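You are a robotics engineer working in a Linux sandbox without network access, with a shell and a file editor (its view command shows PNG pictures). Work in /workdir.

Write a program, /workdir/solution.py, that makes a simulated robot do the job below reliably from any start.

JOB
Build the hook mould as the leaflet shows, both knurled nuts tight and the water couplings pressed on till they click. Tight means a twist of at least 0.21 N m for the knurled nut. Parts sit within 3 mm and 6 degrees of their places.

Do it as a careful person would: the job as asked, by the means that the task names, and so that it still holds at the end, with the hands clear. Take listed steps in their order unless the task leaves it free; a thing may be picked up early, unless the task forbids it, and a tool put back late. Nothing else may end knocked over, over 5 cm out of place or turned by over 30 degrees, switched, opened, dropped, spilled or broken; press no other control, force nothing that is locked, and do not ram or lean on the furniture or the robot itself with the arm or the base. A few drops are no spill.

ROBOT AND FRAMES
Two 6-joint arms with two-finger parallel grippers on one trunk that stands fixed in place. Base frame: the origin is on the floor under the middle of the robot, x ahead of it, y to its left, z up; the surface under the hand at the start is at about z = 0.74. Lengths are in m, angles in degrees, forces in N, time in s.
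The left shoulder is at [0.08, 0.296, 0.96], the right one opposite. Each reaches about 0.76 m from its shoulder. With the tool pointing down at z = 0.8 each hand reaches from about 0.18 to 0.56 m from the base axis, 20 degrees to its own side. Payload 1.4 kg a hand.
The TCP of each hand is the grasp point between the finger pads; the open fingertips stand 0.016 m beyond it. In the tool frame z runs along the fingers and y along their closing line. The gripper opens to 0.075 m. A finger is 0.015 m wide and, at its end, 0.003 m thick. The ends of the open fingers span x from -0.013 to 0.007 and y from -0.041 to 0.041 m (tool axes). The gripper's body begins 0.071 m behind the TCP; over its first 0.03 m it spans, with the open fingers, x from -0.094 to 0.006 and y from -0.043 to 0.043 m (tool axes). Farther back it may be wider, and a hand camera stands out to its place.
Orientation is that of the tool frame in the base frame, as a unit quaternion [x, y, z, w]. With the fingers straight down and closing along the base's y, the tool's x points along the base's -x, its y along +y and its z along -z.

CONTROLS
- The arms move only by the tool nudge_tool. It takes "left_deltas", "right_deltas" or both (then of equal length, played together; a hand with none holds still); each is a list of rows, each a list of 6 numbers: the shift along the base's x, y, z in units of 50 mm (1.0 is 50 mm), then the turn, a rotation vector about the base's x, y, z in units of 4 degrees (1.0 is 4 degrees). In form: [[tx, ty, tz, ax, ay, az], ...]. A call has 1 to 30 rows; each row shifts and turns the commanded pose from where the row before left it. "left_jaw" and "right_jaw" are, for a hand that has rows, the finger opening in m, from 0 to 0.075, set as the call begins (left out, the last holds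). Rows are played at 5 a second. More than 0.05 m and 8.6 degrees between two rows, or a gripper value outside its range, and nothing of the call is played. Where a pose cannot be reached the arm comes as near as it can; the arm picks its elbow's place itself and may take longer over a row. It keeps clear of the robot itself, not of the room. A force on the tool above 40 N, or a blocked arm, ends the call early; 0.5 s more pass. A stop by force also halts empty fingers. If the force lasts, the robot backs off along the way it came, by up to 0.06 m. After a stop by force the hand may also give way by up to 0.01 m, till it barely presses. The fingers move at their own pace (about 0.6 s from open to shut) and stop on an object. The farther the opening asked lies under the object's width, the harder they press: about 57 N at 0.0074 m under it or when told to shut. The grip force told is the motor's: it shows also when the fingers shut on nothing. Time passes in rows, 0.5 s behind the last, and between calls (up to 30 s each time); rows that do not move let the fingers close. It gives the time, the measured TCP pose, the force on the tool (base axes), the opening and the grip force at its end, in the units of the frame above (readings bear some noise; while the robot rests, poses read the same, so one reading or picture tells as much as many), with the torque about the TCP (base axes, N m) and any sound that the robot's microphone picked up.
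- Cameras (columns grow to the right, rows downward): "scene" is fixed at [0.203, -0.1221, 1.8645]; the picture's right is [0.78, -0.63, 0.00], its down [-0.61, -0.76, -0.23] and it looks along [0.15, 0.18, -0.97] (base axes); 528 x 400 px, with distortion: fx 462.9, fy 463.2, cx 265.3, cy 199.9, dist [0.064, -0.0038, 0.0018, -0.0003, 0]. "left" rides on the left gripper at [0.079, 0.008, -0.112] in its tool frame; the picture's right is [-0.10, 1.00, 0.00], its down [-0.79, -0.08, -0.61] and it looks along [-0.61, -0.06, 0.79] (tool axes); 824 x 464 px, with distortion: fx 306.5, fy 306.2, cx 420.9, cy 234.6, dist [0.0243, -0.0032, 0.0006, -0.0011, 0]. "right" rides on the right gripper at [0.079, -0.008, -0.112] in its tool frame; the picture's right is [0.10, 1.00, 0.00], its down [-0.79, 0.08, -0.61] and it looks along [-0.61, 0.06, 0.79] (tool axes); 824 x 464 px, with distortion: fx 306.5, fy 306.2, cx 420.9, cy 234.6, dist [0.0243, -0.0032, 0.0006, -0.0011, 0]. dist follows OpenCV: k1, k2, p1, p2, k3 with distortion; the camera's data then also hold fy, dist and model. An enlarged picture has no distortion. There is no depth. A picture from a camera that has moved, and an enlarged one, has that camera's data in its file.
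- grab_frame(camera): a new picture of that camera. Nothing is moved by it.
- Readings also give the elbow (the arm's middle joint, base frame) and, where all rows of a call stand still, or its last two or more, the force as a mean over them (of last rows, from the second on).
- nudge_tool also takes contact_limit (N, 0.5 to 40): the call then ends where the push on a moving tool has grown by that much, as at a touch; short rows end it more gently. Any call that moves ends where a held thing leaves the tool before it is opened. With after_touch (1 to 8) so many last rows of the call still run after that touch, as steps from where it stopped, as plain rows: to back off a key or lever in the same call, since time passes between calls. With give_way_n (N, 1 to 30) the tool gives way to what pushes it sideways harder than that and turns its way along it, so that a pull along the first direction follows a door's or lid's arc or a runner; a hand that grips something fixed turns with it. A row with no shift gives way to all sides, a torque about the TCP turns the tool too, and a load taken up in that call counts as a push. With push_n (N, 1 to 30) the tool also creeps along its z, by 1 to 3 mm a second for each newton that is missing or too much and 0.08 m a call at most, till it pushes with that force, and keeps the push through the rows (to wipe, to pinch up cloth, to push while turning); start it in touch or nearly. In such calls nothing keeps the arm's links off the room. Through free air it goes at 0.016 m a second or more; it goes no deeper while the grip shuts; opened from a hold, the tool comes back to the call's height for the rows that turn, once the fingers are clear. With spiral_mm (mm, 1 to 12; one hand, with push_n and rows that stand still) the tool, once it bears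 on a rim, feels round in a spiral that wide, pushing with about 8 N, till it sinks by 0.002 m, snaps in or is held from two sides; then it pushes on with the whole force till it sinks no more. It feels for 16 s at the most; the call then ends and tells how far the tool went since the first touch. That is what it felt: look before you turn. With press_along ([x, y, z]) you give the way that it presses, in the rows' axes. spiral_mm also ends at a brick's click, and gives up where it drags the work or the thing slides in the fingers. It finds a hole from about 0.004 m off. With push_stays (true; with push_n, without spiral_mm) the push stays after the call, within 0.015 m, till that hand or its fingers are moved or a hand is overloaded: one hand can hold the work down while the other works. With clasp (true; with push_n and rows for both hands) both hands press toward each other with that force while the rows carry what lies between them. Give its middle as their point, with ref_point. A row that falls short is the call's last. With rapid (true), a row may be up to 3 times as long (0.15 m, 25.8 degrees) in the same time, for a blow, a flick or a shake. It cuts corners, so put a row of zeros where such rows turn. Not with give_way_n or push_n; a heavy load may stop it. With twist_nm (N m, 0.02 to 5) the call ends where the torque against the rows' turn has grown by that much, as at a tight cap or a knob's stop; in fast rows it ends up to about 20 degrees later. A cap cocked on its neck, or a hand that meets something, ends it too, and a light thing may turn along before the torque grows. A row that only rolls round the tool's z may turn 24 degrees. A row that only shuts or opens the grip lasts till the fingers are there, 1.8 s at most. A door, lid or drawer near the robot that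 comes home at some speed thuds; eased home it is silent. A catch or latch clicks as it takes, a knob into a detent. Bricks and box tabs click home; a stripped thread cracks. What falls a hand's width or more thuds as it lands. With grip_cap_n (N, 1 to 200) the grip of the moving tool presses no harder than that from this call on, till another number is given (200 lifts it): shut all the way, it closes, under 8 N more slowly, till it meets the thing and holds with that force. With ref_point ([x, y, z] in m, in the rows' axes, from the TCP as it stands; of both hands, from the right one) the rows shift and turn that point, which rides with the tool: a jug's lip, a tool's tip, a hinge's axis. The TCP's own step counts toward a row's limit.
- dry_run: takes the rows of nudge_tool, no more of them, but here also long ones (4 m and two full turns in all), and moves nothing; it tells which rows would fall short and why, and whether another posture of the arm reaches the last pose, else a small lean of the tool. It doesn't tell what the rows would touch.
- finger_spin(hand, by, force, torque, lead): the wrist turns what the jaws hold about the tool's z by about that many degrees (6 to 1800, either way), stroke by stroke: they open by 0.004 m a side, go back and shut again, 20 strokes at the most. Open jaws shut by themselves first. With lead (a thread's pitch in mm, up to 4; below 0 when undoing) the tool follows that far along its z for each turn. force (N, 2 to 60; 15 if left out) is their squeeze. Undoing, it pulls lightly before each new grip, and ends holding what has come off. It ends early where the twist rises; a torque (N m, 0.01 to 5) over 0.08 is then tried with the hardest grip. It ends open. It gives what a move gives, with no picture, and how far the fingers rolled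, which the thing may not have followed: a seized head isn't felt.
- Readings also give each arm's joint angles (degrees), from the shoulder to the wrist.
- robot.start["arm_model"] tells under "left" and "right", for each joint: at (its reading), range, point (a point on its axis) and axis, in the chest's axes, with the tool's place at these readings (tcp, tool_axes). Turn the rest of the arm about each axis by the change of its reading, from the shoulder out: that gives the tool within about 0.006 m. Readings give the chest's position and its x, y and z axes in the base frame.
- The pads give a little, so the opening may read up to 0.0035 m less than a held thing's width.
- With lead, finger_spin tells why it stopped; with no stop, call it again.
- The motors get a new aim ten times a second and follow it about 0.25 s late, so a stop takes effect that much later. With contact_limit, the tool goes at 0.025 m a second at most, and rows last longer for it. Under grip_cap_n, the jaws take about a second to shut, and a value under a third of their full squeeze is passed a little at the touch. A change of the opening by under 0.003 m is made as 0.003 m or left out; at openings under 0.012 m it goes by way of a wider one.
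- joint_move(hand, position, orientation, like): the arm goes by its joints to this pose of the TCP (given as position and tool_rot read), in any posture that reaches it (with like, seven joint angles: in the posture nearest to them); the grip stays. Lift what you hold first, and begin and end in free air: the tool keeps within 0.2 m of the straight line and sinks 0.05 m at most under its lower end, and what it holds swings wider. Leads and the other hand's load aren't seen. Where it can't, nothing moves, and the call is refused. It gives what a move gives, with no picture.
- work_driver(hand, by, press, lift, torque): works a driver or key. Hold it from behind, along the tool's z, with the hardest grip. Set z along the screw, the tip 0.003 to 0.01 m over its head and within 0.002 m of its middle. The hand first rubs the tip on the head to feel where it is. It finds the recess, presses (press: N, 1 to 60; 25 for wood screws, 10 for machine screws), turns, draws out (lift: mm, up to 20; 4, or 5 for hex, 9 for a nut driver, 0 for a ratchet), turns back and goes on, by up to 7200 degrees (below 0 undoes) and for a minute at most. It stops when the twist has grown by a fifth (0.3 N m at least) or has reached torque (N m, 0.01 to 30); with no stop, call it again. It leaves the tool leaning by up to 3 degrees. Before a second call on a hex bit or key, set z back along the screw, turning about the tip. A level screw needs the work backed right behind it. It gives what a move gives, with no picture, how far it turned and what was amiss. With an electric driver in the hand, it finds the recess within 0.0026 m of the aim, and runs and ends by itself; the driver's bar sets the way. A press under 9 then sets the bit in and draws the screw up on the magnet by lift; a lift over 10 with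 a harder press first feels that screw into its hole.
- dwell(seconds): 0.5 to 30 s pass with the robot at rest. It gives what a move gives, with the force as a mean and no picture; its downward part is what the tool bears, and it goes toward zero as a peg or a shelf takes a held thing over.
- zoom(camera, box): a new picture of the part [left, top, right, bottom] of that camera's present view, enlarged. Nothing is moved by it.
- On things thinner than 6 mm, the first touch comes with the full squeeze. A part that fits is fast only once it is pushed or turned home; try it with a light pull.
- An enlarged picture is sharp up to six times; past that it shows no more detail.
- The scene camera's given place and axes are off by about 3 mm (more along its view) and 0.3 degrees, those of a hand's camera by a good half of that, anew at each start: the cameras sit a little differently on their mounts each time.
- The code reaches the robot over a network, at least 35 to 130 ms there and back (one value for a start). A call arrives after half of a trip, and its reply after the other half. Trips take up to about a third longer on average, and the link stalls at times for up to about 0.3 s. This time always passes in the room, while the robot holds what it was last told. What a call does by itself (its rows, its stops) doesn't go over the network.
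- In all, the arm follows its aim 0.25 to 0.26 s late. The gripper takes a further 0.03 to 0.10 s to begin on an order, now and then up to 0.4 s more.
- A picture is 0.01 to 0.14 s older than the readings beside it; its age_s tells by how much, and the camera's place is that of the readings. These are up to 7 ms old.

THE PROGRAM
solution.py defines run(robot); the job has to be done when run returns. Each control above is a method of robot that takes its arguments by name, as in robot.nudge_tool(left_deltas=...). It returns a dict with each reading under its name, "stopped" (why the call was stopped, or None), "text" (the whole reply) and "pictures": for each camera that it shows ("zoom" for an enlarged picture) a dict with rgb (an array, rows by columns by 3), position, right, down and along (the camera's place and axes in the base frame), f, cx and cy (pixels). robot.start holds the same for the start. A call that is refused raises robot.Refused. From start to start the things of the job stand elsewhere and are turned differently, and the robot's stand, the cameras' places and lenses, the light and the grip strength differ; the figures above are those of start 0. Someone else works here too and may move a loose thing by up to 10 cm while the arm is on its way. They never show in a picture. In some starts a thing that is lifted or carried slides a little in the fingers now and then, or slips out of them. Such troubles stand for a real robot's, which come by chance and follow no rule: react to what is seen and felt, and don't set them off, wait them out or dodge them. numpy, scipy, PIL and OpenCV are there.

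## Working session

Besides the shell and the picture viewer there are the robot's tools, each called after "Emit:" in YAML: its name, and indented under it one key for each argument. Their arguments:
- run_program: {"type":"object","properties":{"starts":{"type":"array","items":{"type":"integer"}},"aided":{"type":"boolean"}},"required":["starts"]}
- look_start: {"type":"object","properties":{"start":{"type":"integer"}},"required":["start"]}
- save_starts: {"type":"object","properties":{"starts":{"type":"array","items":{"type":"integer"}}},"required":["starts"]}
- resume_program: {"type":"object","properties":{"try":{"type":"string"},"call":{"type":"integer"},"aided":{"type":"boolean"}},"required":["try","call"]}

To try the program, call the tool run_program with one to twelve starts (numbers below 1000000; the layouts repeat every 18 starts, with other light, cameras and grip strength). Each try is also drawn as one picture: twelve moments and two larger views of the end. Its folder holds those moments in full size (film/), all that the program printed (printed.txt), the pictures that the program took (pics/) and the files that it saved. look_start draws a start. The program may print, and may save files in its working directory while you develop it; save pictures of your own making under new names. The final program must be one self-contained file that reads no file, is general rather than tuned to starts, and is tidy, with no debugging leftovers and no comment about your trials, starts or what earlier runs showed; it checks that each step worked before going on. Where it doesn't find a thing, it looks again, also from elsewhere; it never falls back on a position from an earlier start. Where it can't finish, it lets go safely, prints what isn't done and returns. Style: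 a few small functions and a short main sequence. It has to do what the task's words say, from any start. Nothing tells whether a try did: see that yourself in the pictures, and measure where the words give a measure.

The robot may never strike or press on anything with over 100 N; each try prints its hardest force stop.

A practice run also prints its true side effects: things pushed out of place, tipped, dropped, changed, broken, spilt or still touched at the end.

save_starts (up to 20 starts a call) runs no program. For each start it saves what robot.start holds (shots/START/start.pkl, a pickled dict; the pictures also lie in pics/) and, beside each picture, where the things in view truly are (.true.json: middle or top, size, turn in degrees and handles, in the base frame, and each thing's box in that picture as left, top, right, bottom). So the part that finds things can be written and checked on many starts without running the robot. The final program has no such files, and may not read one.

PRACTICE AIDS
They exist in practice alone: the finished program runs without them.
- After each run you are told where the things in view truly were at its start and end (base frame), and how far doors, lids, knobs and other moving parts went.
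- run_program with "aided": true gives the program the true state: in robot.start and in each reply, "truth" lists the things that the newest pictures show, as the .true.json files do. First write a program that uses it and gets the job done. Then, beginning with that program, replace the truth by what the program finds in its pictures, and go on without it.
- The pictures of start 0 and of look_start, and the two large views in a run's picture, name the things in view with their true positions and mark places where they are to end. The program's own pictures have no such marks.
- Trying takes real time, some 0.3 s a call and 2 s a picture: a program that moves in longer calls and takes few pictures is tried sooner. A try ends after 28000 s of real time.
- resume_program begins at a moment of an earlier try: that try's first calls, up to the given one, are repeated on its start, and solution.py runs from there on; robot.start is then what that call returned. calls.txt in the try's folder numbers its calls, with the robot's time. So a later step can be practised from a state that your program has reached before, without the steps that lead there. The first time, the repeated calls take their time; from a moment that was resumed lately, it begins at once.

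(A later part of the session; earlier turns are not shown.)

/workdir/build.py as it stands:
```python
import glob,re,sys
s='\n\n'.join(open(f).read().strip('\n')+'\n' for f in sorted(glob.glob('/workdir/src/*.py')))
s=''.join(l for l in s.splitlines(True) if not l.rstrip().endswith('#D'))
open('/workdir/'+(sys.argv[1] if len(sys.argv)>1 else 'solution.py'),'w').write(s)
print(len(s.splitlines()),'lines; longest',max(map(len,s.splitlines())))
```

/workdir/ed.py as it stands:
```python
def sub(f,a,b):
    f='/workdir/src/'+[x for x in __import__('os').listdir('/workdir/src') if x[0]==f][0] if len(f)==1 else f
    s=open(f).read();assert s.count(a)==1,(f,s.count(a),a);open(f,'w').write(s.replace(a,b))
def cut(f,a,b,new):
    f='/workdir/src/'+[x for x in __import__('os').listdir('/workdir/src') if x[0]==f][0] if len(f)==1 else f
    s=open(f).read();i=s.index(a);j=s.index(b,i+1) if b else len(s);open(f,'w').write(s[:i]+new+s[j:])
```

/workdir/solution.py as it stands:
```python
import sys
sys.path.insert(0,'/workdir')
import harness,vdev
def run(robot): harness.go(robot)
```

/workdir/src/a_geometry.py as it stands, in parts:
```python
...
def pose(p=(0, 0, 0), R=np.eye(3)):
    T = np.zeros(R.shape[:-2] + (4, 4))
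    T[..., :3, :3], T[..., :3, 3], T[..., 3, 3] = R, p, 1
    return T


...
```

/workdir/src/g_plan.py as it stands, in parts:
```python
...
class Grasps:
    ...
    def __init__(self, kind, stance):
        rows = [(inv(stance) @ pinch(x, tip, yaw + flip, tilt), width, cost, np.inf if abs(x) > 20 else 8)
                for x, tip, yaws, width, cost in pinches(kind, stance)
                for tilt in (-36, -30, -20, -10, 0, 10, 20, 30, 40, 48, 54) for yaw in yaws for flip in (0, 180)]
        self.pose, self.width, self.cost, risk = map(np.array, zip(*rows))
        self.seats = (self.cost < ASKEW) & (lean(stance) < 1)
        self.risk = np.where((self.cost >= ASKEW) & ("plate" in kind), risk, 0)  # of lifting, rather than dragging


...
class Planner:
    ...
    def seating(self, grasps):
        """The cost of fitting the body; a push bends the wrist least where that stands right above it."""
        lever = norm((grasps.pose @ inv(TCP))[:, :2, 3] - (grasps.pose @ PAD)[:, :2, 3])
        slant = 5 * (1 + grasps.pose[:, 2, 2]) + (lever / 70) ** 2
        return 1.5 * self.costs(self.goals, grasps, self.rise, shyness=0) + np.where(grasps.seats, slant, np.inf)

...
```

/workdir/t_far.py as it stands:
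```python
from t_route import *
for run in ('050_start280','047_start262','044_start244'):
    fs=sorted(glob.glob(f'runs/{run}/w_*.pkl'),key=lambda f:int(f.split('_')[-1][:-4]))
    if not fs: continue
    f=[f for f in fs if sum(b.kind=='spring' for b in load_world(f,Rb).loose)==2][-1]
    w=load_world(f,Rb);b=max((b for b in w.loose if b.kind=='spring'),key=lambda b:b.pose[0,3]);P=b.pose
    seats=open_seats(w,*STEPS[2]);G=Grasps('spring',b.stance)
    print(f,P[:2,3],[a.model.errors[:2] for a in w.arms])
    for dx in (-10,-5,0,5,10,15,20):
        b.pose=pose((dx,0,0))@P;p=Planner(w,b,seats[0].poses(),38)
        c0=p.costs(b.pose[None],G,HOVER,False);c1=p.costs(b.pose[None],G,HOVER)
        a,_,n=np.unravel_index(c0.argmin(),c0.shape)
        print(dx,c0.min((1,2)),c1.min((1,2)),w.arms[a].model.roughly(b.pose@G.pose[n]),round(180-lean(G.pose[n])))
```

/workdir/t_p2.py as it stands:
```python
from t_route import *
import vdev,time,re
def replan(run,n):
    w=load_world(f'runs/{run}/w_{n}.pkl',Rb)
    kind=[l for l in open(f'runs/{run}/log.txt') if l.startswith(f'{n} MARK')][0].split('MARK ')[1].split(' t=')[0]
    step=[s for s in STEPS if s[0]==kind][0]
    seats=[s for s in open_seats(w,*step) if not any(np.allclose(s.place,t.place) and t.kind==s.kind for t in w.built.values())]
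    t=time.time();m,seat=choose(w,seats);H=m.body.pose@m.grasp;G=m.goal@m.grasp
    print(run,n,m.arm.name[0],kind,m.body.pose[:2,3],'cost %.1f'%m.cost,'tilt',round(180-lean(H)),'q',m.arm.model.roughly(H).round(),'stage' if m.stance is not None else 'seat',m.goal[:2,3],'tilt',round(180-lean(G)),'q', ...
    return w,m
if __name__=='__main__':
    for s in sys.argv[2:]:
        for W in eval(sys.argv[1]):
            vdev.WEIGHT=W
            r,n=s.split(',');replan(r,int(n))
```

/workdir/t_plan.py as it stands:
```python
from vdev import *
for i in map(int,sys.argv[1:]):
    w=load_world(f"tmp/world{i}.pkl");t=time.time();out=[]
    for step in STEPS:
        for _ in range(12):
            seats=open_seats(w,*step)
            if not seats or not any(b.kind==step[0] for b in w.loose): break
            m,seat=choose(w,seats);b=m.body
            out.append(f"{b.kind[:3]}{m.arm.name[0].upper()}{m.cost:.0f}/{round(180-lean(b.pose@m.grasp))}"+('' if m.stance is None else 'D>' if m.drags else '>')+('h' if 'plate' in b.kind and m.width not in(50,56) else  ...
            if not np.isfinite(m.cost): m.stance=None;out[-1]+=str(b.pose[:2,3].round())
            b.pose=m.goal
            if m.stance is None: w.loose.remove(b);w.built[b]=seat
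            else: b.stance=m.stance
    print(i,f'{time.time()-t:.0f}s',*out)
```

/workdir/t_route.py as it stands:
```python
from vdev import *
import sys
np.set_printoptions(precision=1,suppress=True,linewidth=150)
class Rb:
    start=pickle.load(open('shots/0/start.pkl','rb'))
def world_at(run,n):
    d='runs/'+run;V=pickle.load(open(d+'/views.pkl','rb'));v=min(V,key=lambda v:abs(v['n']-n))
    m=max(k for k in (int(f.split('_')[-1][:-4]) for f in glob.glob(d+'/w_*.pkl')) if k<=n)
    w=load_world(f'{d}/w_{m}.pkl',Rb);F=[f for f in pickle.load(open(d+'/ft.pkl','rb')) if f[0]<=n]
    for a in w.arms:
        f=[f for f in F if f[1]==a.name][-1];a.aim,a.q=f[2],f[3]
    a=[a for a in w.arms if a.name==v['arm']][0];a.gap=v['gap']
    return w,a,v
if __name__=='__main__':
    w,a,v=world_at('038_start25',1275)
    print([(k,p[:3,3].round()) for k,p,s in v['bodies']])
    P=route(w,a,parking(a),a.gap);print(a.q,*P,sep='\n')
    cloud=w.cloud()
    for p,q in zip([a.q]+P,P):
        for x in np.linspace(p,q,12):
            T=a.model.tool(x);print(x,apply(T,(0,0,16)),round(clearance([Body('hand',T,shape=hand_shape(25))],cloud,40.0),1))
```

View /workdir/tmp/z.png

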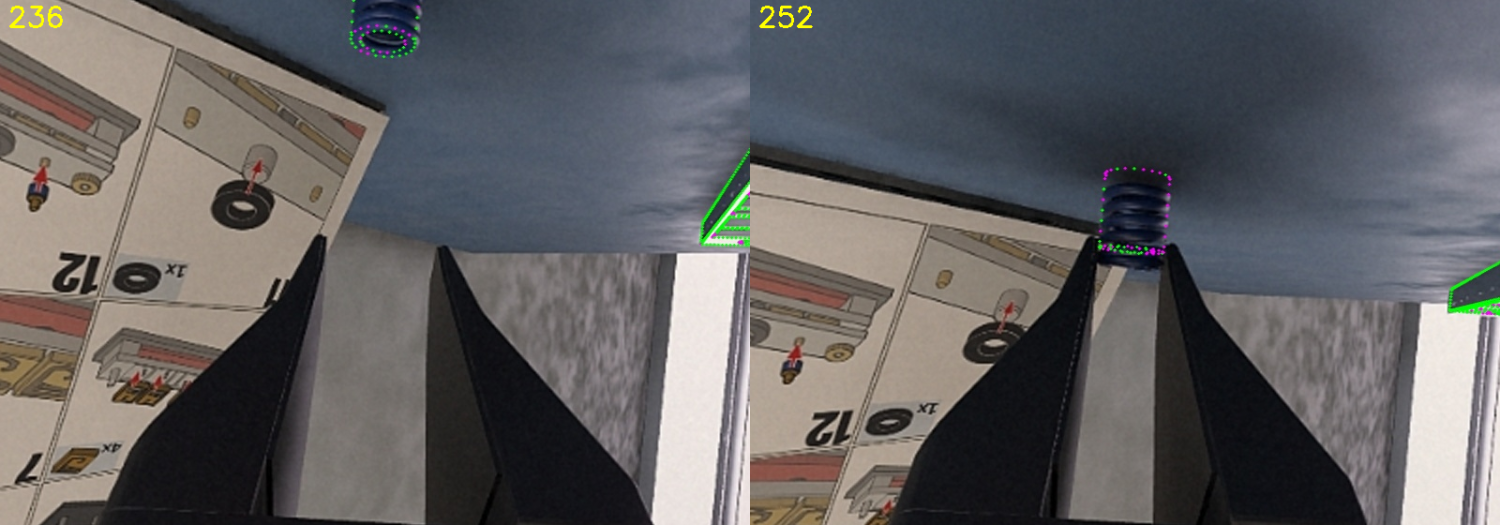

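```bash
cd /workdir && cat > tmp/e4.py <<'E'
import sys;sys.path.insert(0,'/workdir')
from ed import *
sub('g','''                for tilt in (-36, -30, -20, -10, 0, 10, 20, 30, 40, 48, 54) for yaw in yaws for flip in (0, 180)]
''','''                for tilt in (-36, -30, -20, -10, 0, 10, 20, 30, 40, 48, 54)
                for yaw in (range(0, 180, 5) if yaws is ANY and tilt > 45 else yaws) for flip in (0, 180)]
''')
sub('g','''        slant = 5 * (1 + grasps.pose[:, 2, 2]) + (lever / 70) ** 2
''','''        slant = 5 * (1 + grasps.pose[:, 2, 2]) + 6 * (grasps.pose[:, 2, 2] > -0.7) + (lever / 70) ** 2
''')
E
python tmp/e4.py; python t_far.py | head -16 & python t_plan.py 10 13 1; wait
```

```text
runs/050_start280/w_185.pkl [675.2 -24.5] [array([-7.1, -6.2]), array([-16.6,  -7.3])]
-10 [3.  2.7] [14.4 15.3] [25.6 74.4 51.1  0.7 -2.  -0.8] 54
-5 [3.5 3. ] [16.6 16. ] [25.4 76.  47.9  2.3 -2.2 -0.9] 54
0 [5.1 3.4] [27.2 23. ] [25.2 77.7 44.3  4.2 -2.3 -1.1] 54
5 [11.8  4.4] [35.6 16.4] [25.  79.6 40.3  6.3 -2.5 -1.2] 54
10 [inf 8.8] [ inf 24.3] [24.8 81.9 35.5  8.7 -2.6 -1.3] 54
15 [ inf 21.3] [ inf 37.7] [25.6 84.8 29.5 11.9  2.   2.1] 54
20 [inf inf] [inf inf] [-21.9  91.3  15.1 110.8   8.   -6.5] 36
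runs/047_start262/w_184.pkl [677.1 -16.4] [array([-2.9,  9.6]), array([-17.5,   8.5])]
-10 [3.1 2.7] [14.3 15.2] [25.6 74.1 51.8  0.3 -2.4 -1.4] 54
-5 [3.5 2.9] [16.5 16.7] [25.4 75.7 48.6  2.  -2.6 -1.6] 54
0 [5.5 3.3] [27.2 22.8] [25.3 77.4 45.   3.9 -2.7 -1.7] 54
5 [12.8  4.1] [36.9 17.1] [26.1 79.3 41.   6.   1.9  1.7] 54
10 [inf  8.] [ inf 24.1] [25.9 81.6 36.2  8.4  1.8  1.6] 54
15 [ inf 19.7] [ inf 37.7] [25.7 84.5 30.3 11.5  1.6  1.5] 54
20 [inf inf] [inf inf] [-22.3  91.   15.  110.8   8.1  -6.9] 36
10 57s spaL2/20 spaR3/30 ejeR19/40D>h ejeR4/20 sprR5/20 sprL34/54 pocL20/40D>h pocL7/40 insR3/0 insR4/0 insL4/30 insL9/10> insL6/30 runL8/0> runR4/30 covR4/10 nutR1/20 nutL2/20 busR2/20 rinR3/30 couL8/54> couR1/20 couL10/54> couL3/30
13 52s spaR1/10 spaL1/10 ejeL16/40D>h ejeR2/20 sprR8/40> sprL2/0 sprL12/48> sprR4/0 pocL16/40D>h pocL2/20 insL2/0 insR3/10 insL3/10 insL4/20 runL4/20 covR3/20 nutR0/10 nutL1/10 busL1/20 rinR3/20 couL7/54> couL1/10 couL8/54> couR1/20
1 68s spaR0/10 spaL1/10 ejeL9/30> ejeL3/20 sprL5/10> sprR1/0 sprR12/40 pocL26/40D>h pocL3/30 insR2/10 insL3/20 insR4/0 insL17/54> insL3/10 runR17/48> runR4/20 covR12/20D>h covR1/20 nutR0/10 nutL6/40 busR1/20 rinR2/20 couL7/54> couL1/20 couL10/0> couL8/36> couR0/10
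```

```bash
cd /workdir && sed -i 's/+ 6 \* (grasps.pose\[:, 2, 2\] > -0.7)/+ 15 * (grasps.pose[:, 2, 2] > -0.7)/' src/g_plan.py && (python t_plan.py 10 & python t_p2.py "(1,)" 050_start280,185 2>&1 | tail -3; wait); sed -i 's/^CAP=.*/CAP=75/' harness.py
```

```text
050_start280 185 r spring [421.6  81.4] cost 4.8 tilt 20 q [47. 64. 55. 41. -3. -6.] seat [ 503.3 -107.4] tilt 20 q [ 24.  52.  73.  37.  -8. -22.] 6.9s
10 55s spaL2/20 spaR3/30 ejeR19/40D>h ejeR4/20 sprR5/20 sprL34/54> sprL9/10 pocL20/40D>h pocL7/40 insR3/0 insR4/0 insL4/30 insL10/20> insL6/30 runL7/0> runR4/30 covR4/10 nutR1/20 nutL2/20 busR2/20 rinR3/30 couL8/54> couR1/20 couR10/54> couL3/30
```

```bash
cd /workdir && sed -i 's/^CAP=.*/CAP=2100/' harness.py && python build.py final.py && cat solution.py | head -3
```

```text
1847 lines; longest 121
import sys
sys.path.insert(0,'/workdir')
import harness,vdev
```

Emit:
run_program:
  starts: [306,307,308,310,312,314,316,317,319,320,322,323]
  aided: true

```text
start 306: the program ran to its end; ended at 1899 s after 1162 calls; force stops 0; side effects: none; picture: runs/051_start306/film.png
truly, at the start (base frame, m): mould base middle [0.41, 0.09, 0.789], turned -90.0 degrees; spacer block middle [0.553, 0.272, 0.755], turned -82.0 degrees; return spring middle [0.323, 0.286, 0.75], turned 169.0 degrees; spacer block middle [0.257, -0.043, 0.755], turned -83.0 degrees; return spring middle [0.36, -0.1, 0.75], turned 154.0 degrees; ejector plate middle [0.536, 0.144, 0.767], turned 124.0 degrees; pocket plate middle [0.561, 0.487, 0.748], turned 45.0 degrees; cavity insert middle [0.255, 0.303, 0.748], turned 38.0 degrees; cavity insert middle [0.381, 0.305, 0.748], turned 118.0 degrees; cavity insert middle [0.423, -0.173, 0.748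], turned -179.0 degrees; cavity insert middle [0.296, -0.221, 0.748], turned -155.0 degrees; runner bar middle [0.299, 0.178, 0.748], turned 143.0 degrees; cover plate middle [0.502, -0.187, 0.751], turned -91.0 degrees; sprue bush middle [0.239, 0.085, 0.755], turned 87.0 degrees; locating ring middle [0.375, -0.343, 0.745], turned -124.0 degrees; knurled nut middle [0.347, 0.475, 0.747], turned -21.0 degrees
truly, at the end (base frame, m): mould base middle [0.41, 0.09, 0.789], turned -90.0 degrees; spacer block middle [0.41, -0.016, 0.771], turned -90.0 degrees; spacer block middle [0.41, 0.196, 0.771], turned -90.0 degrees; ejector plate middle [0.41, 0.09, 0.783], turned 90.0 degrees; pocket plate middle [0.41, 0.09, 0.794], turned -90.0 degrees; cavity insert middle [0.41, 0.061, 0.804], turned -89.0 degrees; cavity insert middle [0.41, 0.119, 0.804], turned 90.0 degrees; cavity insert middle [0.41, 0.021, 0.804], turned -90.0 degrees; cavity insert middle [0.41, 0.159, 0.804], turned 90.0 degrees; cover plate middle [0.41, 0.09, 0.823], turned -90.0 degrees; sprue bush middle [0.41, 0.09, 0.827], turned 165.0 degrees; locating ring middle [0.409, 0.09, 0.829], turned 15.0 degrees; knurled nut middle [0.41, 0.196, 0.831], turned -54.0 degrees; water coupling middle [0.41, 0.032, 0.841], turned -43.0 degrees; knurled nut middle [0.41, -0.016, 0.831], turned -127.0 degrees; water coupling middle [0.41, 0.148, 0.84], turned 106.0 degrees
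207 the spring is not where it was
1061 the coupling is not where it was
1162 The mould is built.

start 307: the program ran to its end; ended at 229 s after 156 calls; force stops 0; side effects: none; picture: runs/051_start307/film.png
truly, at the start (base frame, m): mould base middle [0.439, -0.015, 0.789], turned -95.0 degrees; spacer block middle [0.4, 0.449, 0.755], turned -134.0 degrees; return spring middle [0.412, 0.286, 0.75], turned -44.0 degrees; spacer block middle [0.439, -0.194, 0.755], turned 106.0 degrees; return spring middle [0.677, -0.195, 0.75], turned 56.0 degrees; ejector plate middle [0.55, 0.011, 0.767], turned 92.0 degrees; pocket plate middle [0.633, 0.108, 0.748], turned 92.0 degrees; cavity insert middle [0.72, 0.298, 0.748], turned 53.0 degrees; cavity insert middle [0.547, 0.162, 0.748], turned 167.0 degrees; cavity insert middle [0.325, 0.07, 0.748], turned -134.0 degrees; cavity insert middle [0.403, -0.33, 0.748], turned -70.0 degrees; runner bar middle [0.662, -0.092, 0.748], turned -29.0 degrees; cover plate middle [0.569, -0.216, 0.751], turned -88.0 degrees; sprue bush middle [0.287, -0.17, 0.755], turned 112.0 degrees; locating ring middle [0.322, -0.352, 0.745], turned 91.0 degrees; knurled nut middle [0.655, 0.338, 0.747], turned -168.0 degrees
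truly, at the end (base frame, m): mould base middle [0.439, -0.015, 0.789], turned -95.0 degrees; spacer block middle [0.448, 0.09, 0.771], turned -96.0 degrees; spacer block middle [0.431, -0.121, 0.771], turned 85.0 degrees; return spring middle [0.677, -0.195, 0.75], turned 56.0 degrees; ejector plate middle [0.572, 0.032, 0.767], turned 92.0 degrees; pocket plate middle [0.633, 0.108, 0.748], turned 92.0 degrees; cavity insert middle [0.72, 0.298, 0.748], turned 53.0 degrees; cavity insert middle [0.547, 0.162, 0.748], turned 167.0 degrees; cavity insert middle [0.403, -0.33, 0.748], turned -70.0 degrees; runner bar middle [0.662, -0.092, 0.748], turned -29.0 degrees; cover plate middle [0.569, -0.216, 0.751], turned -88.0 degrees; sprue bush middle [0.287, -0.17, 0.755], turned 112.0 degrees; locating ring middle [0.322, -0.352, 0.745], turned 91.0 degrees; knurled nut middle [0.655, 0.338, 0.747], turned -168.0 degrees; knurled nut middle [0.326, -0.268, 0.747], turned 128.0 degrees
111 the ejector plate is not where it was
114 there is no way to take the ejector plate
116 there is no way to take the ejector plate
118 there is no way to take the ejector plate
120 there is no way to take the ejector plate
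122 there is no way to take the ejector plate
124 there is no way to take the ejector plate
126 there is no way to take the ejector plate
128 there is no way to take the ejector plate
130 there is no way to take the ejector plate
132 there is no way to take the ejector plate
134 there is no way to take the ejector plate
136 there is no way to take the ejector plate
138 there is no way to take the ejector plate
140 there is no way to take the ejector plate
142 there is no way to take the ejector plate
144 there is no way to take the ejector plate
146 there is no way to take the ejector plate
148 there is no way to take the ejector plate
150 there is no way to take the ejector plate
152 there is no way to take the ejector plate
154 there is no way to take the ejector plate
156 Not done: the ejector plate, the spring, the pocket plate, the insert, the runner bar, the cover plate, the nut, the bush, the ring, the coupling

start 308: the program ran to its end; ended at 2244 s after 1399 calls; force stops 0; side effects: none; picture: runs/051_start308/film.png
truly, at the start (base frame, m): mould base middle [0.494, -0.086, 0.789], turned -92.0 degrees; spacer block middle [0.441, 0.172, 0.755], turned 136.0 degrees; return spring middle [0.38, 0.16, 0.75], turned 101.0 degrees; spacer block middle [0.481, -0.282, 0.755], turned -169.0 degrees; return spring middle [0.268, -0.12, 0.75], turned 162.0 degrees; ejector plate middle [0.611, -0.041, 0.767], turned -70.0 degrees; pocket plate middle [0.544, 0.192, 0.748], turned -94.0 degrees; cavity insert middle [0.349, 0.215, 0.748], turned 140.0 degrees; cavity insert middle [0.393, 0.023, 0.748], turned 107.0 degrees; cavity insert middle [0.393, -0.387, 0.748], turned -82.0 degrees; cavity insert middle [0.321, -0.387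, 0.748], turned 16.0 degrees; runner bar middle [0.413, -0.294, 0.748], turned 110.0 degrees; cover plate middle [0.611, -0.372, 0.751], turned 177.0 degrees; sprue bush middle [0.323, 0.135, 0.755], turned -86.0 degrees; locating ring middle [0.605, -0.482, 0.745], turned -89.0 degrees; knurled nut middle [0.6, 0.385, 0.747], turned 159.0 degrees
truly, at the end (base frame, m): mould base middle [0.494, -0.086, 0.789], turned -92.0 degrees; spacer block middle [0.497, 0.02, 0.771], turned 88.0 degrees; spacer block middle [0.49, -0.193, 0.771], turned -91.0 degrees; ejector plate middle [0.493, -0.086, 0.783], turned -92.0 degrees; pocket plate middle [0.493, -0.087, 0.794], turned -92.0 degrees; cavity insert middle [0.495, -0.018, 0.804], turned 88.0 degrees; cover plate middle [0.493, -0.087, 0.823], turned -92.0 degrees; sprue bush middle [0.493, -0.087, 0.827], turned -163.0 degrees; locating ring middle [0.493, -0.086, 0.829], turned -32.0 degrees; knurled nut middle [0.497, 0.02, 0.831], turned -31.0 degrees; water coupling middle [0.495, -0.029, 0.841], turned 153.0 degrees; knurled nut middle [0.491, -0.192, 0.831], turned -104.0 degrees; water coupling middle [0.492, -0.144, 0.84], turned 110.0 degrees
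689 the nut is not where it was
776 the nut is not where it was
1399 The mould is built.

start 310: the program ran to its end; ended at 2312 s after 1444 calls; force stops 0; side effects: none; picture: runs/051_start310/film.png
truly, at the start (base frame, m): mould base middle [0.504, 0.11, 0.789], turned -91.0 degrees; spacer block middle [0.614, 0.179, 0.755], turned -12.0 degrees; return spring middle [0.428, 0.17, 0.75], turned -106.0 degrees; spacer block middle [0.56, -0.09, 0.755], turned -44.0 degrees; return spring middle [0.461, -0.057, 0.75], turned 102.0 degrees; ejector plate middle [0.646, 0.031, 0.767], turned 96.0 degrees; pocket plate middle [0.618, 0.498, 0.748], turned -175.0 degrees; cavity insert middle [0.361, 0.228, 0.748], turned 119.0 degrees; cavity insert middle [0.349, 0.439, 0.748], turned 90.0 degrees; cavity insert middle [0.389, -0.017, 0.748], turned -154.0 degrees; cavity insert middle [0.373, 0.158, 0.748], turned 2.0 degrees; runner bar middle [0.463, 0.363, 0.748], turned -56.0 degrees; cover plate middle [0.632, -0.218, 0.751], turned 162.0 degrees; sprue bush middle [0.438, -0.228, 0.755], turned -176.0 degrees; locating ring middle [0.447, -0.169, 0.745], turned -31.0 degrees; knurled nut middle [0.321, 0.058, 0.747], turned -88.0 degrees
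truly, at the end (base frame, m): mould base middle [0.504, 0.109, 0.789], turned -91.0 degrees; spacer block middle [0.506, 0.214, 0.771], turned -91.0 degrees; spacer block middle [0.501, 0.003, 0.771], turned -92.0 degrees; ejector plate middle [0.504, 0.109, 0.783], turned -92.0 degrees; pocket plate middle [0.504, 0.109, 0.794], turned 89.0 degrees; cavity insert middle [0.502, 0.04, 0.804], turned -91.0 degrees; cavity insert middle [0.503, 0.08, 0.804], turned -91.0 degrees; cover plate middle [0.504, 0.109, 0.823], turned -91.0 degrees; sprue bush middle [0.504, 0.109, 0.827], turned -148.0 degrees; locating ring middle [0.503, 0.11, 0.829], turned -1.0 degrees; knurled nut middle [0.506, 0.215, 0.831], turned 129.0 degrees; water coupling middle [0.505, 0.167, 0.84], turned 35.0 degrees; knurled nut middle [0.501, 0.003, 0.831], turned -163.0 degrees; water coupling middle [0.502, 0.051, 0.84], turned 155.0 degrees
609 the cover plate does not go in
701 the cover plate does not go in
715 the cover plate is not where it was
1444 The mould is built.

start 312: the program ran to its end; ended at 1866 s after 1196 calls; force stops 0; side effects: none; picture: runs/051_start312/film.png
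truly, at the start (base frame, m): mould base middle [0.475, 0.045, 0.789], turned -96.0 degrees; spacer block middle [0.344, 0.226, 0.755], turned -13.0 degrees; return spring middle [0.391, 0.177, 0.75], turned 94.0 degrees; spacer block middle [0.573, -0.144, 0.755], turned 163.0 degrees; return spring middle [0.387, -0.101, 0.75], turned -176.0 degrees; ejector plate middle [0.593, 0.008, 0.767], turned -95.0 degrees; pocket plate middle [0.606, 0.312, 0.748], turned 101.0 degrees; cavity insert middle [0.282, 0.36, 0.748], turned -115.0 degrees; cavity insert middle [0.497, 0.401, 0.748], turned -65.0 degrees; cavity insert middle [0.33, -0.077, 0.748], turned 29.0 degrees; cavity insert middle [0.467, -0.248, 0.748], turned -34.0 degrees; runner bar middle [0.28, 0.288, 0.748], turned 10.0 degrees; cover plate middle [0.643, -0.252, 0.751], turned -16.0 degrees; sprue bush middle [0.325, -0.219, 0.755], turned -105.0 degrees; locating ring middle [0.327, -0.312, 0.745], turned -91.0 degrees; knurled nut middle [0.483, 0.289, 0.747], turned 21.0 degrees
truly, at the end (base frame, m): mould base middle [0.475, 0.046, 0.789], turned -96.0 degrees; spacer block middle [0.487, 0.151, 0.771], turned 84.0 degrees; spacer block middle [0.464, -0.06, 0.771], turned -96.0 degrees; ejector plate middle [0.475, 0.046, 0.783], turned -97.0 degrees; pocket plate middle [0.475, 0.045, 0.794], turned -96.0 degrees; cavity insert middle [0.478, 0.074, 0.804], turned 84.0 degrees; cavity insert middle [0.472, 0.017, 0.804], turned -96.0 degrees; cavity insert middle [0.467, -0.023, 0.804], turned -96.0 degrees; runner bar middle [0.475, 0.045, 0.804], turned 84.0 degrees; cover plate middle [0.475, 0.046, 0.823], turned 84.0 degrees; sprue bush middle [0.474, 0.046, 0.827], turned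 -180.0 degrees; locating ring middle [0.475, 0.046, 0.829], turned -124.0 degrees; knurled nut middle [0.487, 0.151, 0.831], turned 125.0 degrees; water coupling middle [0.481, 0.104, 0.84], turned -143.0 degrees; knurled nut middle [0.463, -0.06, 0.831], turned 97.0 degrees; water coupling middle [0.468, -0.012, 0.841], turned -158.0 degrees
400 the fingers do not get round the insert
1122 the coupling is not where it was
1127 the coupling is not where it was
1196 The mould is built.

start 314: the program ran to its end; ended at 2007 s after 1234 calls; force stops 0; side effects: none; picture: runs/051_start314/film.png
truly, at the start (base frame, m): mould base middle [0.429, 0.049, 0.789], turned -93.0 degrees; spacer block middle [0.313, 0.22, 0.755], turned 97.0 degrees; return spring middle [0.296, 0.121, 0.75], turned -110.0 degrees; spacer block middle [0.282, -0.392, 0.755], turned 17.0 degrees; return spring middle [0.347, -0.219, 0.75], turned 153.0 degrees; ejector plate middle [0.554, 0.055, 0.767], turned -81.0 degrees; pocket plate middle [0.539, 0.471, 0.748], turned -69.0 degrees; cavity insert middle [0.315, 0.522, 0.748], turned 78.0 degrees; cavity insert middle [0.408, 0.335, 0.748], turned -100.0 degrees; cavity insert middle [0.238, 0.06, 0.748], turned -172.0 degrees; cavity insert middle [0.384, -0.133, 0.748], turned -138.0 degrees; runner bar middle [0.259, -0.091, 0.748], turned -146.0 degrees; cover plate middle [0.51, -0.225, 0.751], turned -75.0 degrees; sprue bush middle [0.421, -0.214, 0.755], turned -82.0 degrees; locating ring middle [0.241, -0.305, 0.745], turned 71.0 degrees; knurled nut middle [0.504, 0.282, 0.747], turned 27.0 degrees
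truly, at the end (base frame, m): mould base middle [0.429, 0.049, 0.789], turned -93.0 degrees; spacer block middle [0.433, 0.155, 0.771], turned 87.0 degrees; return spring middle [0.43, 0.098, 0.776], turned -116.0 degrees; spacer block middle [0.423, -0.057, 0.771], turned 87.0 degrees; return spring middle [0.426, 0.0, 0.776], turned -101.0 degrees; ejector plate middle [0.429, 0.049, 0.783], turned -93.0 degrees; pocket plate middle [0.429, 0.049, 0.794], turned -93.0 degrees; cavity insert middle [0.426, -0.02, 0.804], turned -93.0 degrees; cavity insert middle [0.43, 0.078, 0.804], turned 87.0 degrees; cavity insert middle [0.432, 0.118, 0.804], turned 87.0 degrees; cavity insert middle [0.427, 0.02, 0.804], turned -93.0 degrees; runner bar middle [0.429, 0.049, 0.804], turned -93.0 degrees; cover plate middle [0.428, 0.049, 0.823], turned 87.0 degrees; sprue bush middle [0.428, 0.049, 0.827], turned -163.0 degrees; locating ring middle [0.429, 0.049, 0.829], turned 43.0 degrees; knurled nut middle [0.434, 0.155, 0.831], turned -170.0 degrees
72 the spacer is not where it was
263 the pocket plate is harder to reach than it seemed
1066 the coupling is not where it was
1147 the coupling is not where it was
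1234 The mould is built.

start 316: the program ran to its end; ended at 1873 s after 1220 calls; force stops 0; side effects: none; picture: runs/051_start316/film.png
truly, at the start (base frame, m): mould base middle [0.513, -0.039, 0.789], turned -87.0 degrees; spacer block middle [0.409, 0.226, 0.755], turned -177.0 degrees; return spring middle [0.428, 0.106, 0.75], turned -174.0 degrees; spacer block middle [0.621, -0.402, 0.755], turned 88.0 degrees; return spring middle [0.686, 0.0, 0.75], turned -7.0 degrees; ejector plate middle [0.626, -0.09, 0.767], turned -92.0 degrees; pocket plate middle [0.628, 0.254, 0.748], turned -106.0 degrees; cavity insert middle [0.349, 0.028, 0.748], turned 71.0 degrees; cavity insert middle [0.516, 0.15, 0.748], turned -14.0 degrees; cavity insert middle [0.383, -0.271, 0.748], turned -49.0 degrees; cavity insert middle [0.502, -0.435, 0.748], turned -109.0 degrees; runner bar middle [0.339, 0.192, 0.748], turned -13.0 degrees; cover plate middle [0.395, -0.471, 0.751], turned 88.0 degrees; sprue bush middle [0.409, 0.039, 0.755], turned -5.0 degrees; locating ring middle [0.575, -0.475, 0.745], turned -167.0 degrees; knurled nut middle [0.526, 0.381, 0.747], turned 140.0 degrees
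truly, at the end (base frame, m): mould base middle [0.513, -0.038, 0.789], turned -87.0 degrees; spacer block middle [0.508, 0.067, 0.771], turned -88.0 degrees; spacer block middle [0.518, -0.144, 0.771], turned 93.0 degrees; ejector plate middle [0.512, -0.038, 0.783], turned -88.0 degrees; pocket plate middle [0.513, -0.038, 0.794], turned -88.0 degrees; cover plate middle [0.513, -0.038, 0.823], turned -87.0 degrees; sprue bush middle [0.513, -0.039, 0.827], turned -64.0 degrees; locating ring middle [0.513, -0.038, 0.829], turned -136.0 degrees; knurled nut middle [0.508, 0.068, 0.831], turned 18.0 degrees; water coupling middle [0.515, -0.096, 0.84], turned 85.0 degrees; knurled nut middle [0.517, -0.144, 0.831], turned 66.0 degrees; water coupling middle [0.51, 0.019, 0.841], turned 89.0 degrees
1220 The mould is built.

start 317: the program ran to its end; ended at 1820 s after 1143 calls; force stops 0; side effects: none; picture: runs/051_start317/film.png
truly, at the start (base frame, m): mould base middle [0.415, -0.082, 0.789], turned -93.0 degrees; spacer block middle [0.439, 0.319, 0.755], turned -14.0 degrees; return spring middle [0.271, -0.01, 0.75], turned 161.0 degrees; spacer block middle [0.669, -0.315, 0.755], turned 63.0 degrees; return spring middle [0.371, -0.335, 0.75], turned 155.0 degrees; ejector plate middle [0.547, -0.024, 0.767], turned -84.0 degrees; pocket plate middle [0.508, 0.283, 0.748], turned 89.0 degrees; cavity insert middle [0.33, 0.304, 0.748], turned 179.0 degrees; cavity insert middle [0.247, 0.081, 0.748], turned 165.0 degrees; cavity insert middle [0.299, -0.162, 0.748], turned 77.0 degrees; cavity insert middle [0.316, -0.231, 0.748], turned -124.0 degrees; runner bar middle [0.377, 0.101, 0.748], turned 8.0 degrees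; cover plate middle [0.518, -0.299, 0.751], turned -95.0 degrees; sprue bush middle [0.237, 0.259, 0.755], turned -15.0 degrees; locating ring middle [0.304, -0.43, 0.745], turned 155.0 degrees; knurled nut middle [0.307, 0.133, 0.747], turned -72.0 degrees
truly, at the end (base frame, m): mould base middle [0.415, -0.081, 0.789], turned -93.0 degrees; spacer block middle [0.421, 0.024, 0.771], turned -93.0 degrees; spacer block middle [0.409, -0.187, 0.771], turned 88.0 degrees; return spring middle [0.411, -0.131, 0.776], turned -115.0 degrees; ejector plate middle [0.415, -0.082, 0.783], turned -93.0 degrees; pocket plate middle [0.415, -0.082, 0.794], turned 87.0 degrees; cavity insert middle [0.417, -0.053, 0.804], turned 87.0 degrees; cavity insert middle [0.414, -0.111, 0.804], turned -93.0 degrees; cavity insert middle [0.419, -0.013, 0.804], turned 87.0 degrees; cavity insert middle [0.412, -0.151, 0.804], turned -93.0 degrees; runner bar middle [0.415, -0.082, 0.804], turned 87.0 degrees; cover plate middle [0.415, -0.082, 0.823], turned -93.0 degrees; sprue bush middle [0.415, -0.082, 0.828], turned 120.0 degrees; locating ring middle [0.414, -0.082, 0.829], turned -61.0 degrees; knurled nut middle [0.421, 0.024, 0.831], turned -134.0 degrees; water coupling middle [0.412, -0.139, 0.84], turned 12.0 degrees
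250 stopped in row 3 (left hand): the held thing left the tool; the commanded pose is now the measured one
1062 the coupling is not where it was
1143 The mould is built.

start 319: the program ran to its end; ended at 1848 s after 1153 calls; force stops 0; side effects: none; picture: runs/051_start319/film.png
truly, at the start (base frame, m): mould base middle [0.459, 0.04, 0.789], turned -101.0 degrees; spacer block middle [0.371, 0.231, 0.755], turned 83.0 degrees; return spring middle [0.669, 0.505, 0.75], turned 133.0 degrees; spacer block middle [0.53, -0.182, 0.755], turned 49.0 degrees; return spring middle [0.668, -0.265, 0.75], turned 19.0 degrees; ejector plate middle [0.584, -0.008, 0.767], turned -86.0 degrees; pocket plate middle [0.604, 0.352, 0.748], turned -89.0 degrees; cavity insert middle [0.305, 0.071, 0.748], turned -52.0 degrees; cavity insert middle [0.495, 0.245, 0.748], turned -73.0 degrees; cavity insert middle [0.355, -0.077, 0.748], turned 8.0 degrees; cavity insert middle [0.398, -0.204, 0.748], turned -71.0 degrees; runner bar middle [0.535, 0.325, 0.748], turned 19.0 degrees; cover plate middle [0.546, -0.362, 0.751], turned 95.0 degrees; sprue bush middle [0.346, 0.133, 0.755], turned 166.0 degrees; locating ring middle [0.412, -0.35, 0.745], turned -173.0 degrees; knurled nut middle [0.335, 0.474, 0.747], turned 45.0 degrees
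truly, at the end (base frame, m): mould base middle [0.46, 0.039, 0.789], turned -101.0 degrees; spacer block middle [0.479, 0.143, 0.771], turned 79.0 degrees; spacer block middle [0.44, -0.065, 0.771], turned 80.0 degrees; ejector plate middle [0.46, 0.039, 0.783], turned -101.0 degrees; pocket plate middle [0.46, 0.039, 0.794], turned -101.0 degrees; cavity insert middle [0.473, 0.107, 0.804], turned 79.0 degrees; cavity insert middle [0.465, 0.068, 0.804], turned 79.0 degrees; cavity insert middle [0.455, 0.011, 0.804], turned -101.0 degrees; cavity insert middle [0.447, -0.029, 0.804], turned -101.0 degrees; runner bar middle [0.46, 0.039, 0.804], turned -100.0 degrees; cover plate middle [0.459, 0.039, 0.823], turned -101.0 degrees; sprue bush middle [0.459, 0.039, 0.827], turned 115.0 degrees; locating ring middle [0.459, 0.039, 0.829], turned -175.0 degrees; knurled nut middle [0.479, 0.144, 0.831], turned -173.0 degrees; water coupling middle [0.47, 0.096, 0.84], turned -110.0 degrees; knurled nut middle [0.44, -0.065, 0.831], turned 135.0 degrees
1153 The mould is built.

start 320: the program ran to its end; ended at 1790 s after 1151 calls; force stops 0; side effects: none; picture: runs/051_start320/film.png
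truly, at the start (base frame, m): mould base middle [0.458, 0.02, 0.789], turned 77.0 degrees; spacer block middle [0.429, 0.413, 0.755], turned 56.0 degrees; return spring middle [0.397, 0.255, 0.75], turned -129.0 degrees; spacer block middle [0.296, -0.209, 0.755], turned -46.0 degrees; return spring middle [0.286, -0.137, 0.75], turned 59.0 degrees; ejector plate middle [0.592, 0.016, 0.767], turned 86.0 degrees; pocket plate middle [0.688, 0.34, 0.748], turned -12.0 degrees; cavity insert middle [0.384, 0.331, 0.748], turned 110.0 degrees; cavity insert middle [0.485, 0.211, 0.748], turned 25.0 degrees; cavity insert middle [0.325, 0.123, 0.748], turned -64.0 degrees; cavity insert middle [0.373, -0.167, 0.748], turned 85.0 degrees; runner bar middle [0.547, -0.172, 0.748], turned -173.0 degrees; cover plate middle [0.565, -0.356, 0.751], turned -99.0 degrees; sprue bush middle [0.363, -0.244, 0.755], turned 7.0 degrees; locating ring middle [0.438, -0.248, 0.745], turned 23.0 degrees; knurled nut middle [0.486, 0.484, 0.747], turned -20.0 degrees
truly, at the end (base frame, m): mould base middle [0.458, 0.02, 0.789], turned 77.0 degrees; return spring middle [0.47, 0.068, 0.776], turned 59.0 degrees; spacer block middle [0.434, -0.083, 0.771], turned -103.0 degrees; return spring middle [0.447, -0.028, 0.776], turned 132.0 degrees; ejector plate middle [0.458, 0.02, 0.783], turned 76.0 degrees; pocket plate middle [0.458, 0.02, 0.794], turned -103.0 degrees; cavity insert middle [0.465, 0.049, 0.804], turned 77.0 degrees; cavity insert middle [0.452, -0.008, 0.804], turned -104.0 degrees; cavity insert middle [0.475, 0.088, 0.804], turned 77.0 degrees; cavity insert middle [0.443, -0.047, 0.804], turned -104.0 degrees; runner bar middle [0.458, 0.02, 0.804],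 turned -104.0 degrees; cover plate middle [0.458, 0.02, 0.823], turned -103.0 degrees; sprue bush middle [0.458, 0.02, 0.827], turned -32.0 degrees; locating ring middle [0.458, 0.021, 0.829], turned -24.0 degrees; knurled nut middle [0.483, 0.123, 0.831], turned 162.0 degrees; water coupling middle [0.472, 0.077, 0.84], turned 28.0 degrees
1043 the coupling is not where it was
1151 The mould is built.

start 322: the program ran to its end; ended at 1871 s after 1192 calls; force stops 0; side effects: none; picture: runs/051_start322/film.png
truly, at the start (base frame, m): mould base middle [0.46, -0.01, 0.789], turned -90.0 degrees; spacer block middle [0.402, 0.222, 0.755], turned -98.0 degrees; return spring middle [0.502, 0.364, 0.75], turned 91.0 degrees; spacer block middle [0.281, 0.107, 0.755], turned -11.0 degrees; return spring middle [0.425, -0.351, 0.75], turned -89.0 degrees; ejector plate middle [0.584, 0.099, 0.767], turned 77.0 degrees; pocket plate middle [0.6, 0.263, 0.748], turned -175.0 degrees; cavity insert middle [0.373, 0.335, 0.748], turned -15.0 degrees; cavity insert middle [0.36, 0.05, 0.748], turned 176.0 degrees; cavity insert middle [0.372, -0.174, 0.748], turned 25.0 degrees; cavity insert middle [0.59, -0.118, 0.748], turned -114.0 degrees; runner bar middle [0.296, -0.147, 0.748], turned -109.0 degrees; cover plate middle [0.552, -0.367, 0.751], turned -91.0 degrees; sprue bush middle [0.293, 0.017, 0.755], turned -85.0 degrees; locating ring middle [0.465, -0.442, 0.745], turned 41.0 degrees; knurled nut middle [0.458, 0.422, 0.747], turned -163.0 degrees
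truly, at the end (base frame, m): mould base middle [0.46, -0.009, 0.789], turned -90.0 degrees; spacer block middle [0.46, 0.097, 0.771], turned -90.0 degrees; return spring middle [0.46, 0.04, 0.776], turned 52.0 degrees; spacer block middle [0.459, -0.115, 0.771], turned -93.0 degrees; return spring middle [0.46, -0.058, 0.776], turned -3.0 degrees; ejector plate middle [0.46, -0.009, 0.783], turned 90.0 degrees; pocket plate middle [0.46, -0.009, 0.794], turned 90.0 degrees; cavity insert middle [0.459, -0.038, 0.804], turned -90.0 degrees; cavity insert middle [0.46, 0.02, 0.804], turned 90.0 degrees; cavity insert middle [0.46, 0.059, 0.804], turned 90.0 degrees; cavity insert middle [0.459, -0.079, 0.804], turned -90.0 degrees; runner bar middle [0.46, -0.009, 0.804], turned -91.0 degrees; cover plate middle [0.46, -0.009, 0.823], turned 90.0 degrees; sprue bush middle [0.459, -0.009, 0.827], turned 27.0 degrees; locating ring middle [0.459, -0.01, 0.829], turned 23.0 degrees; knurled nut middle [0.46, 0.097, 0.831], turned 2.0 degrees
541 stopped in row 4 (right hand): the held thing left the tool; the commanded pose is now the measured one
935 stopped in row 1 (right hand): the held thing left the tool; the commanded pose is now the measured one
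1192 The mould is built.

start 323: the program ran to its end; ended at 1776 s after 1090 calls; force stops 0; side effects: none; picture: runs/051_start323/film.png
truly, at the start (base frame, m): mould base middle [0.367, -0.079, 0.789], turned -89.0 degrees; spacer block middle [0.34, 0.193, 0.755], turned 28.0 degrees; return spring middle [0.309, 0.364, 0.75], turned -14.0 degrees; spacer block middle [0.337, -0.413, 0.755], turned 57.0 degrees; return spring middle [0.493, -0.226, 0.75], turned -97.0 degrees; ejector plate middle [0.466, -0.092, 0.767], turned -88.0 degrees; pocket plate middle [0.437, 0.195, 0.748], turned -100.0 degrees; cavity insert middle [0.528, 0.203, 0.748], turned 1.0 degrees; cavity insert middle [0.241, 0.117, 0.748], turned 86.0 degrees; cavity insert middle [0.189, -0.433, 0.748], turned 34.0 degrees; cavity insert middle [0.493, -0.271, 0.748], turned 93.0 degrees; runner bar middle [0.544, -0.141, 0.748], turned -171.0 degrees; cover plate middle [0.549, -0.359, 0.751], turned 10.0 degrees; sprue bush middle [0.263, -0.26, 0.755], turned 65.0 degrees; locating ring middle [0.215, -0.346, 0.745], turned -19.0 degrees; knurled nut middle [0.198, 0.257, 0.747], turned -110.0 degrees
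truly, at the end (base frame, m): mould base middle [0.367, -0.079, 0.789], turned -89.0 degrees; spacer block middle [0.365, 0.027, 0.771], turned 91.0 degrees; spacer block middle [0.37, -0.185, 0.771], turned 91.0 degrees; ejector plate middle [0.367, -0.078, 0.783], turned -89.0 degrees; pocket plate middle [0.367, -0.078, 0.794], turned -89.0 degrees; cover plate middle [0.367, -0.078, 0.823], turned 91.0 degrees; sprue bush middle [0.367, -0.078, 0.827], turned 120.0 degrees; locating ring middle [0.368, -0.078, 0.829], turned -135.0 degrees; knurled nut middle [0.365, 0.027, 0.831], turned -58.0 degrees; water coupling middle [0.368, -0.136, 0.84], turned -83.0 degrees; knurled nut middle [0.369, -0.185, 0.831], turned -81.0 degrees; water coupling middle [0.366, -0.02, 0.84], turned 97.0 degrees
402 the insert is not where it was
561 the nut is harder to reach than it seemed
1090 The mould is built.
```

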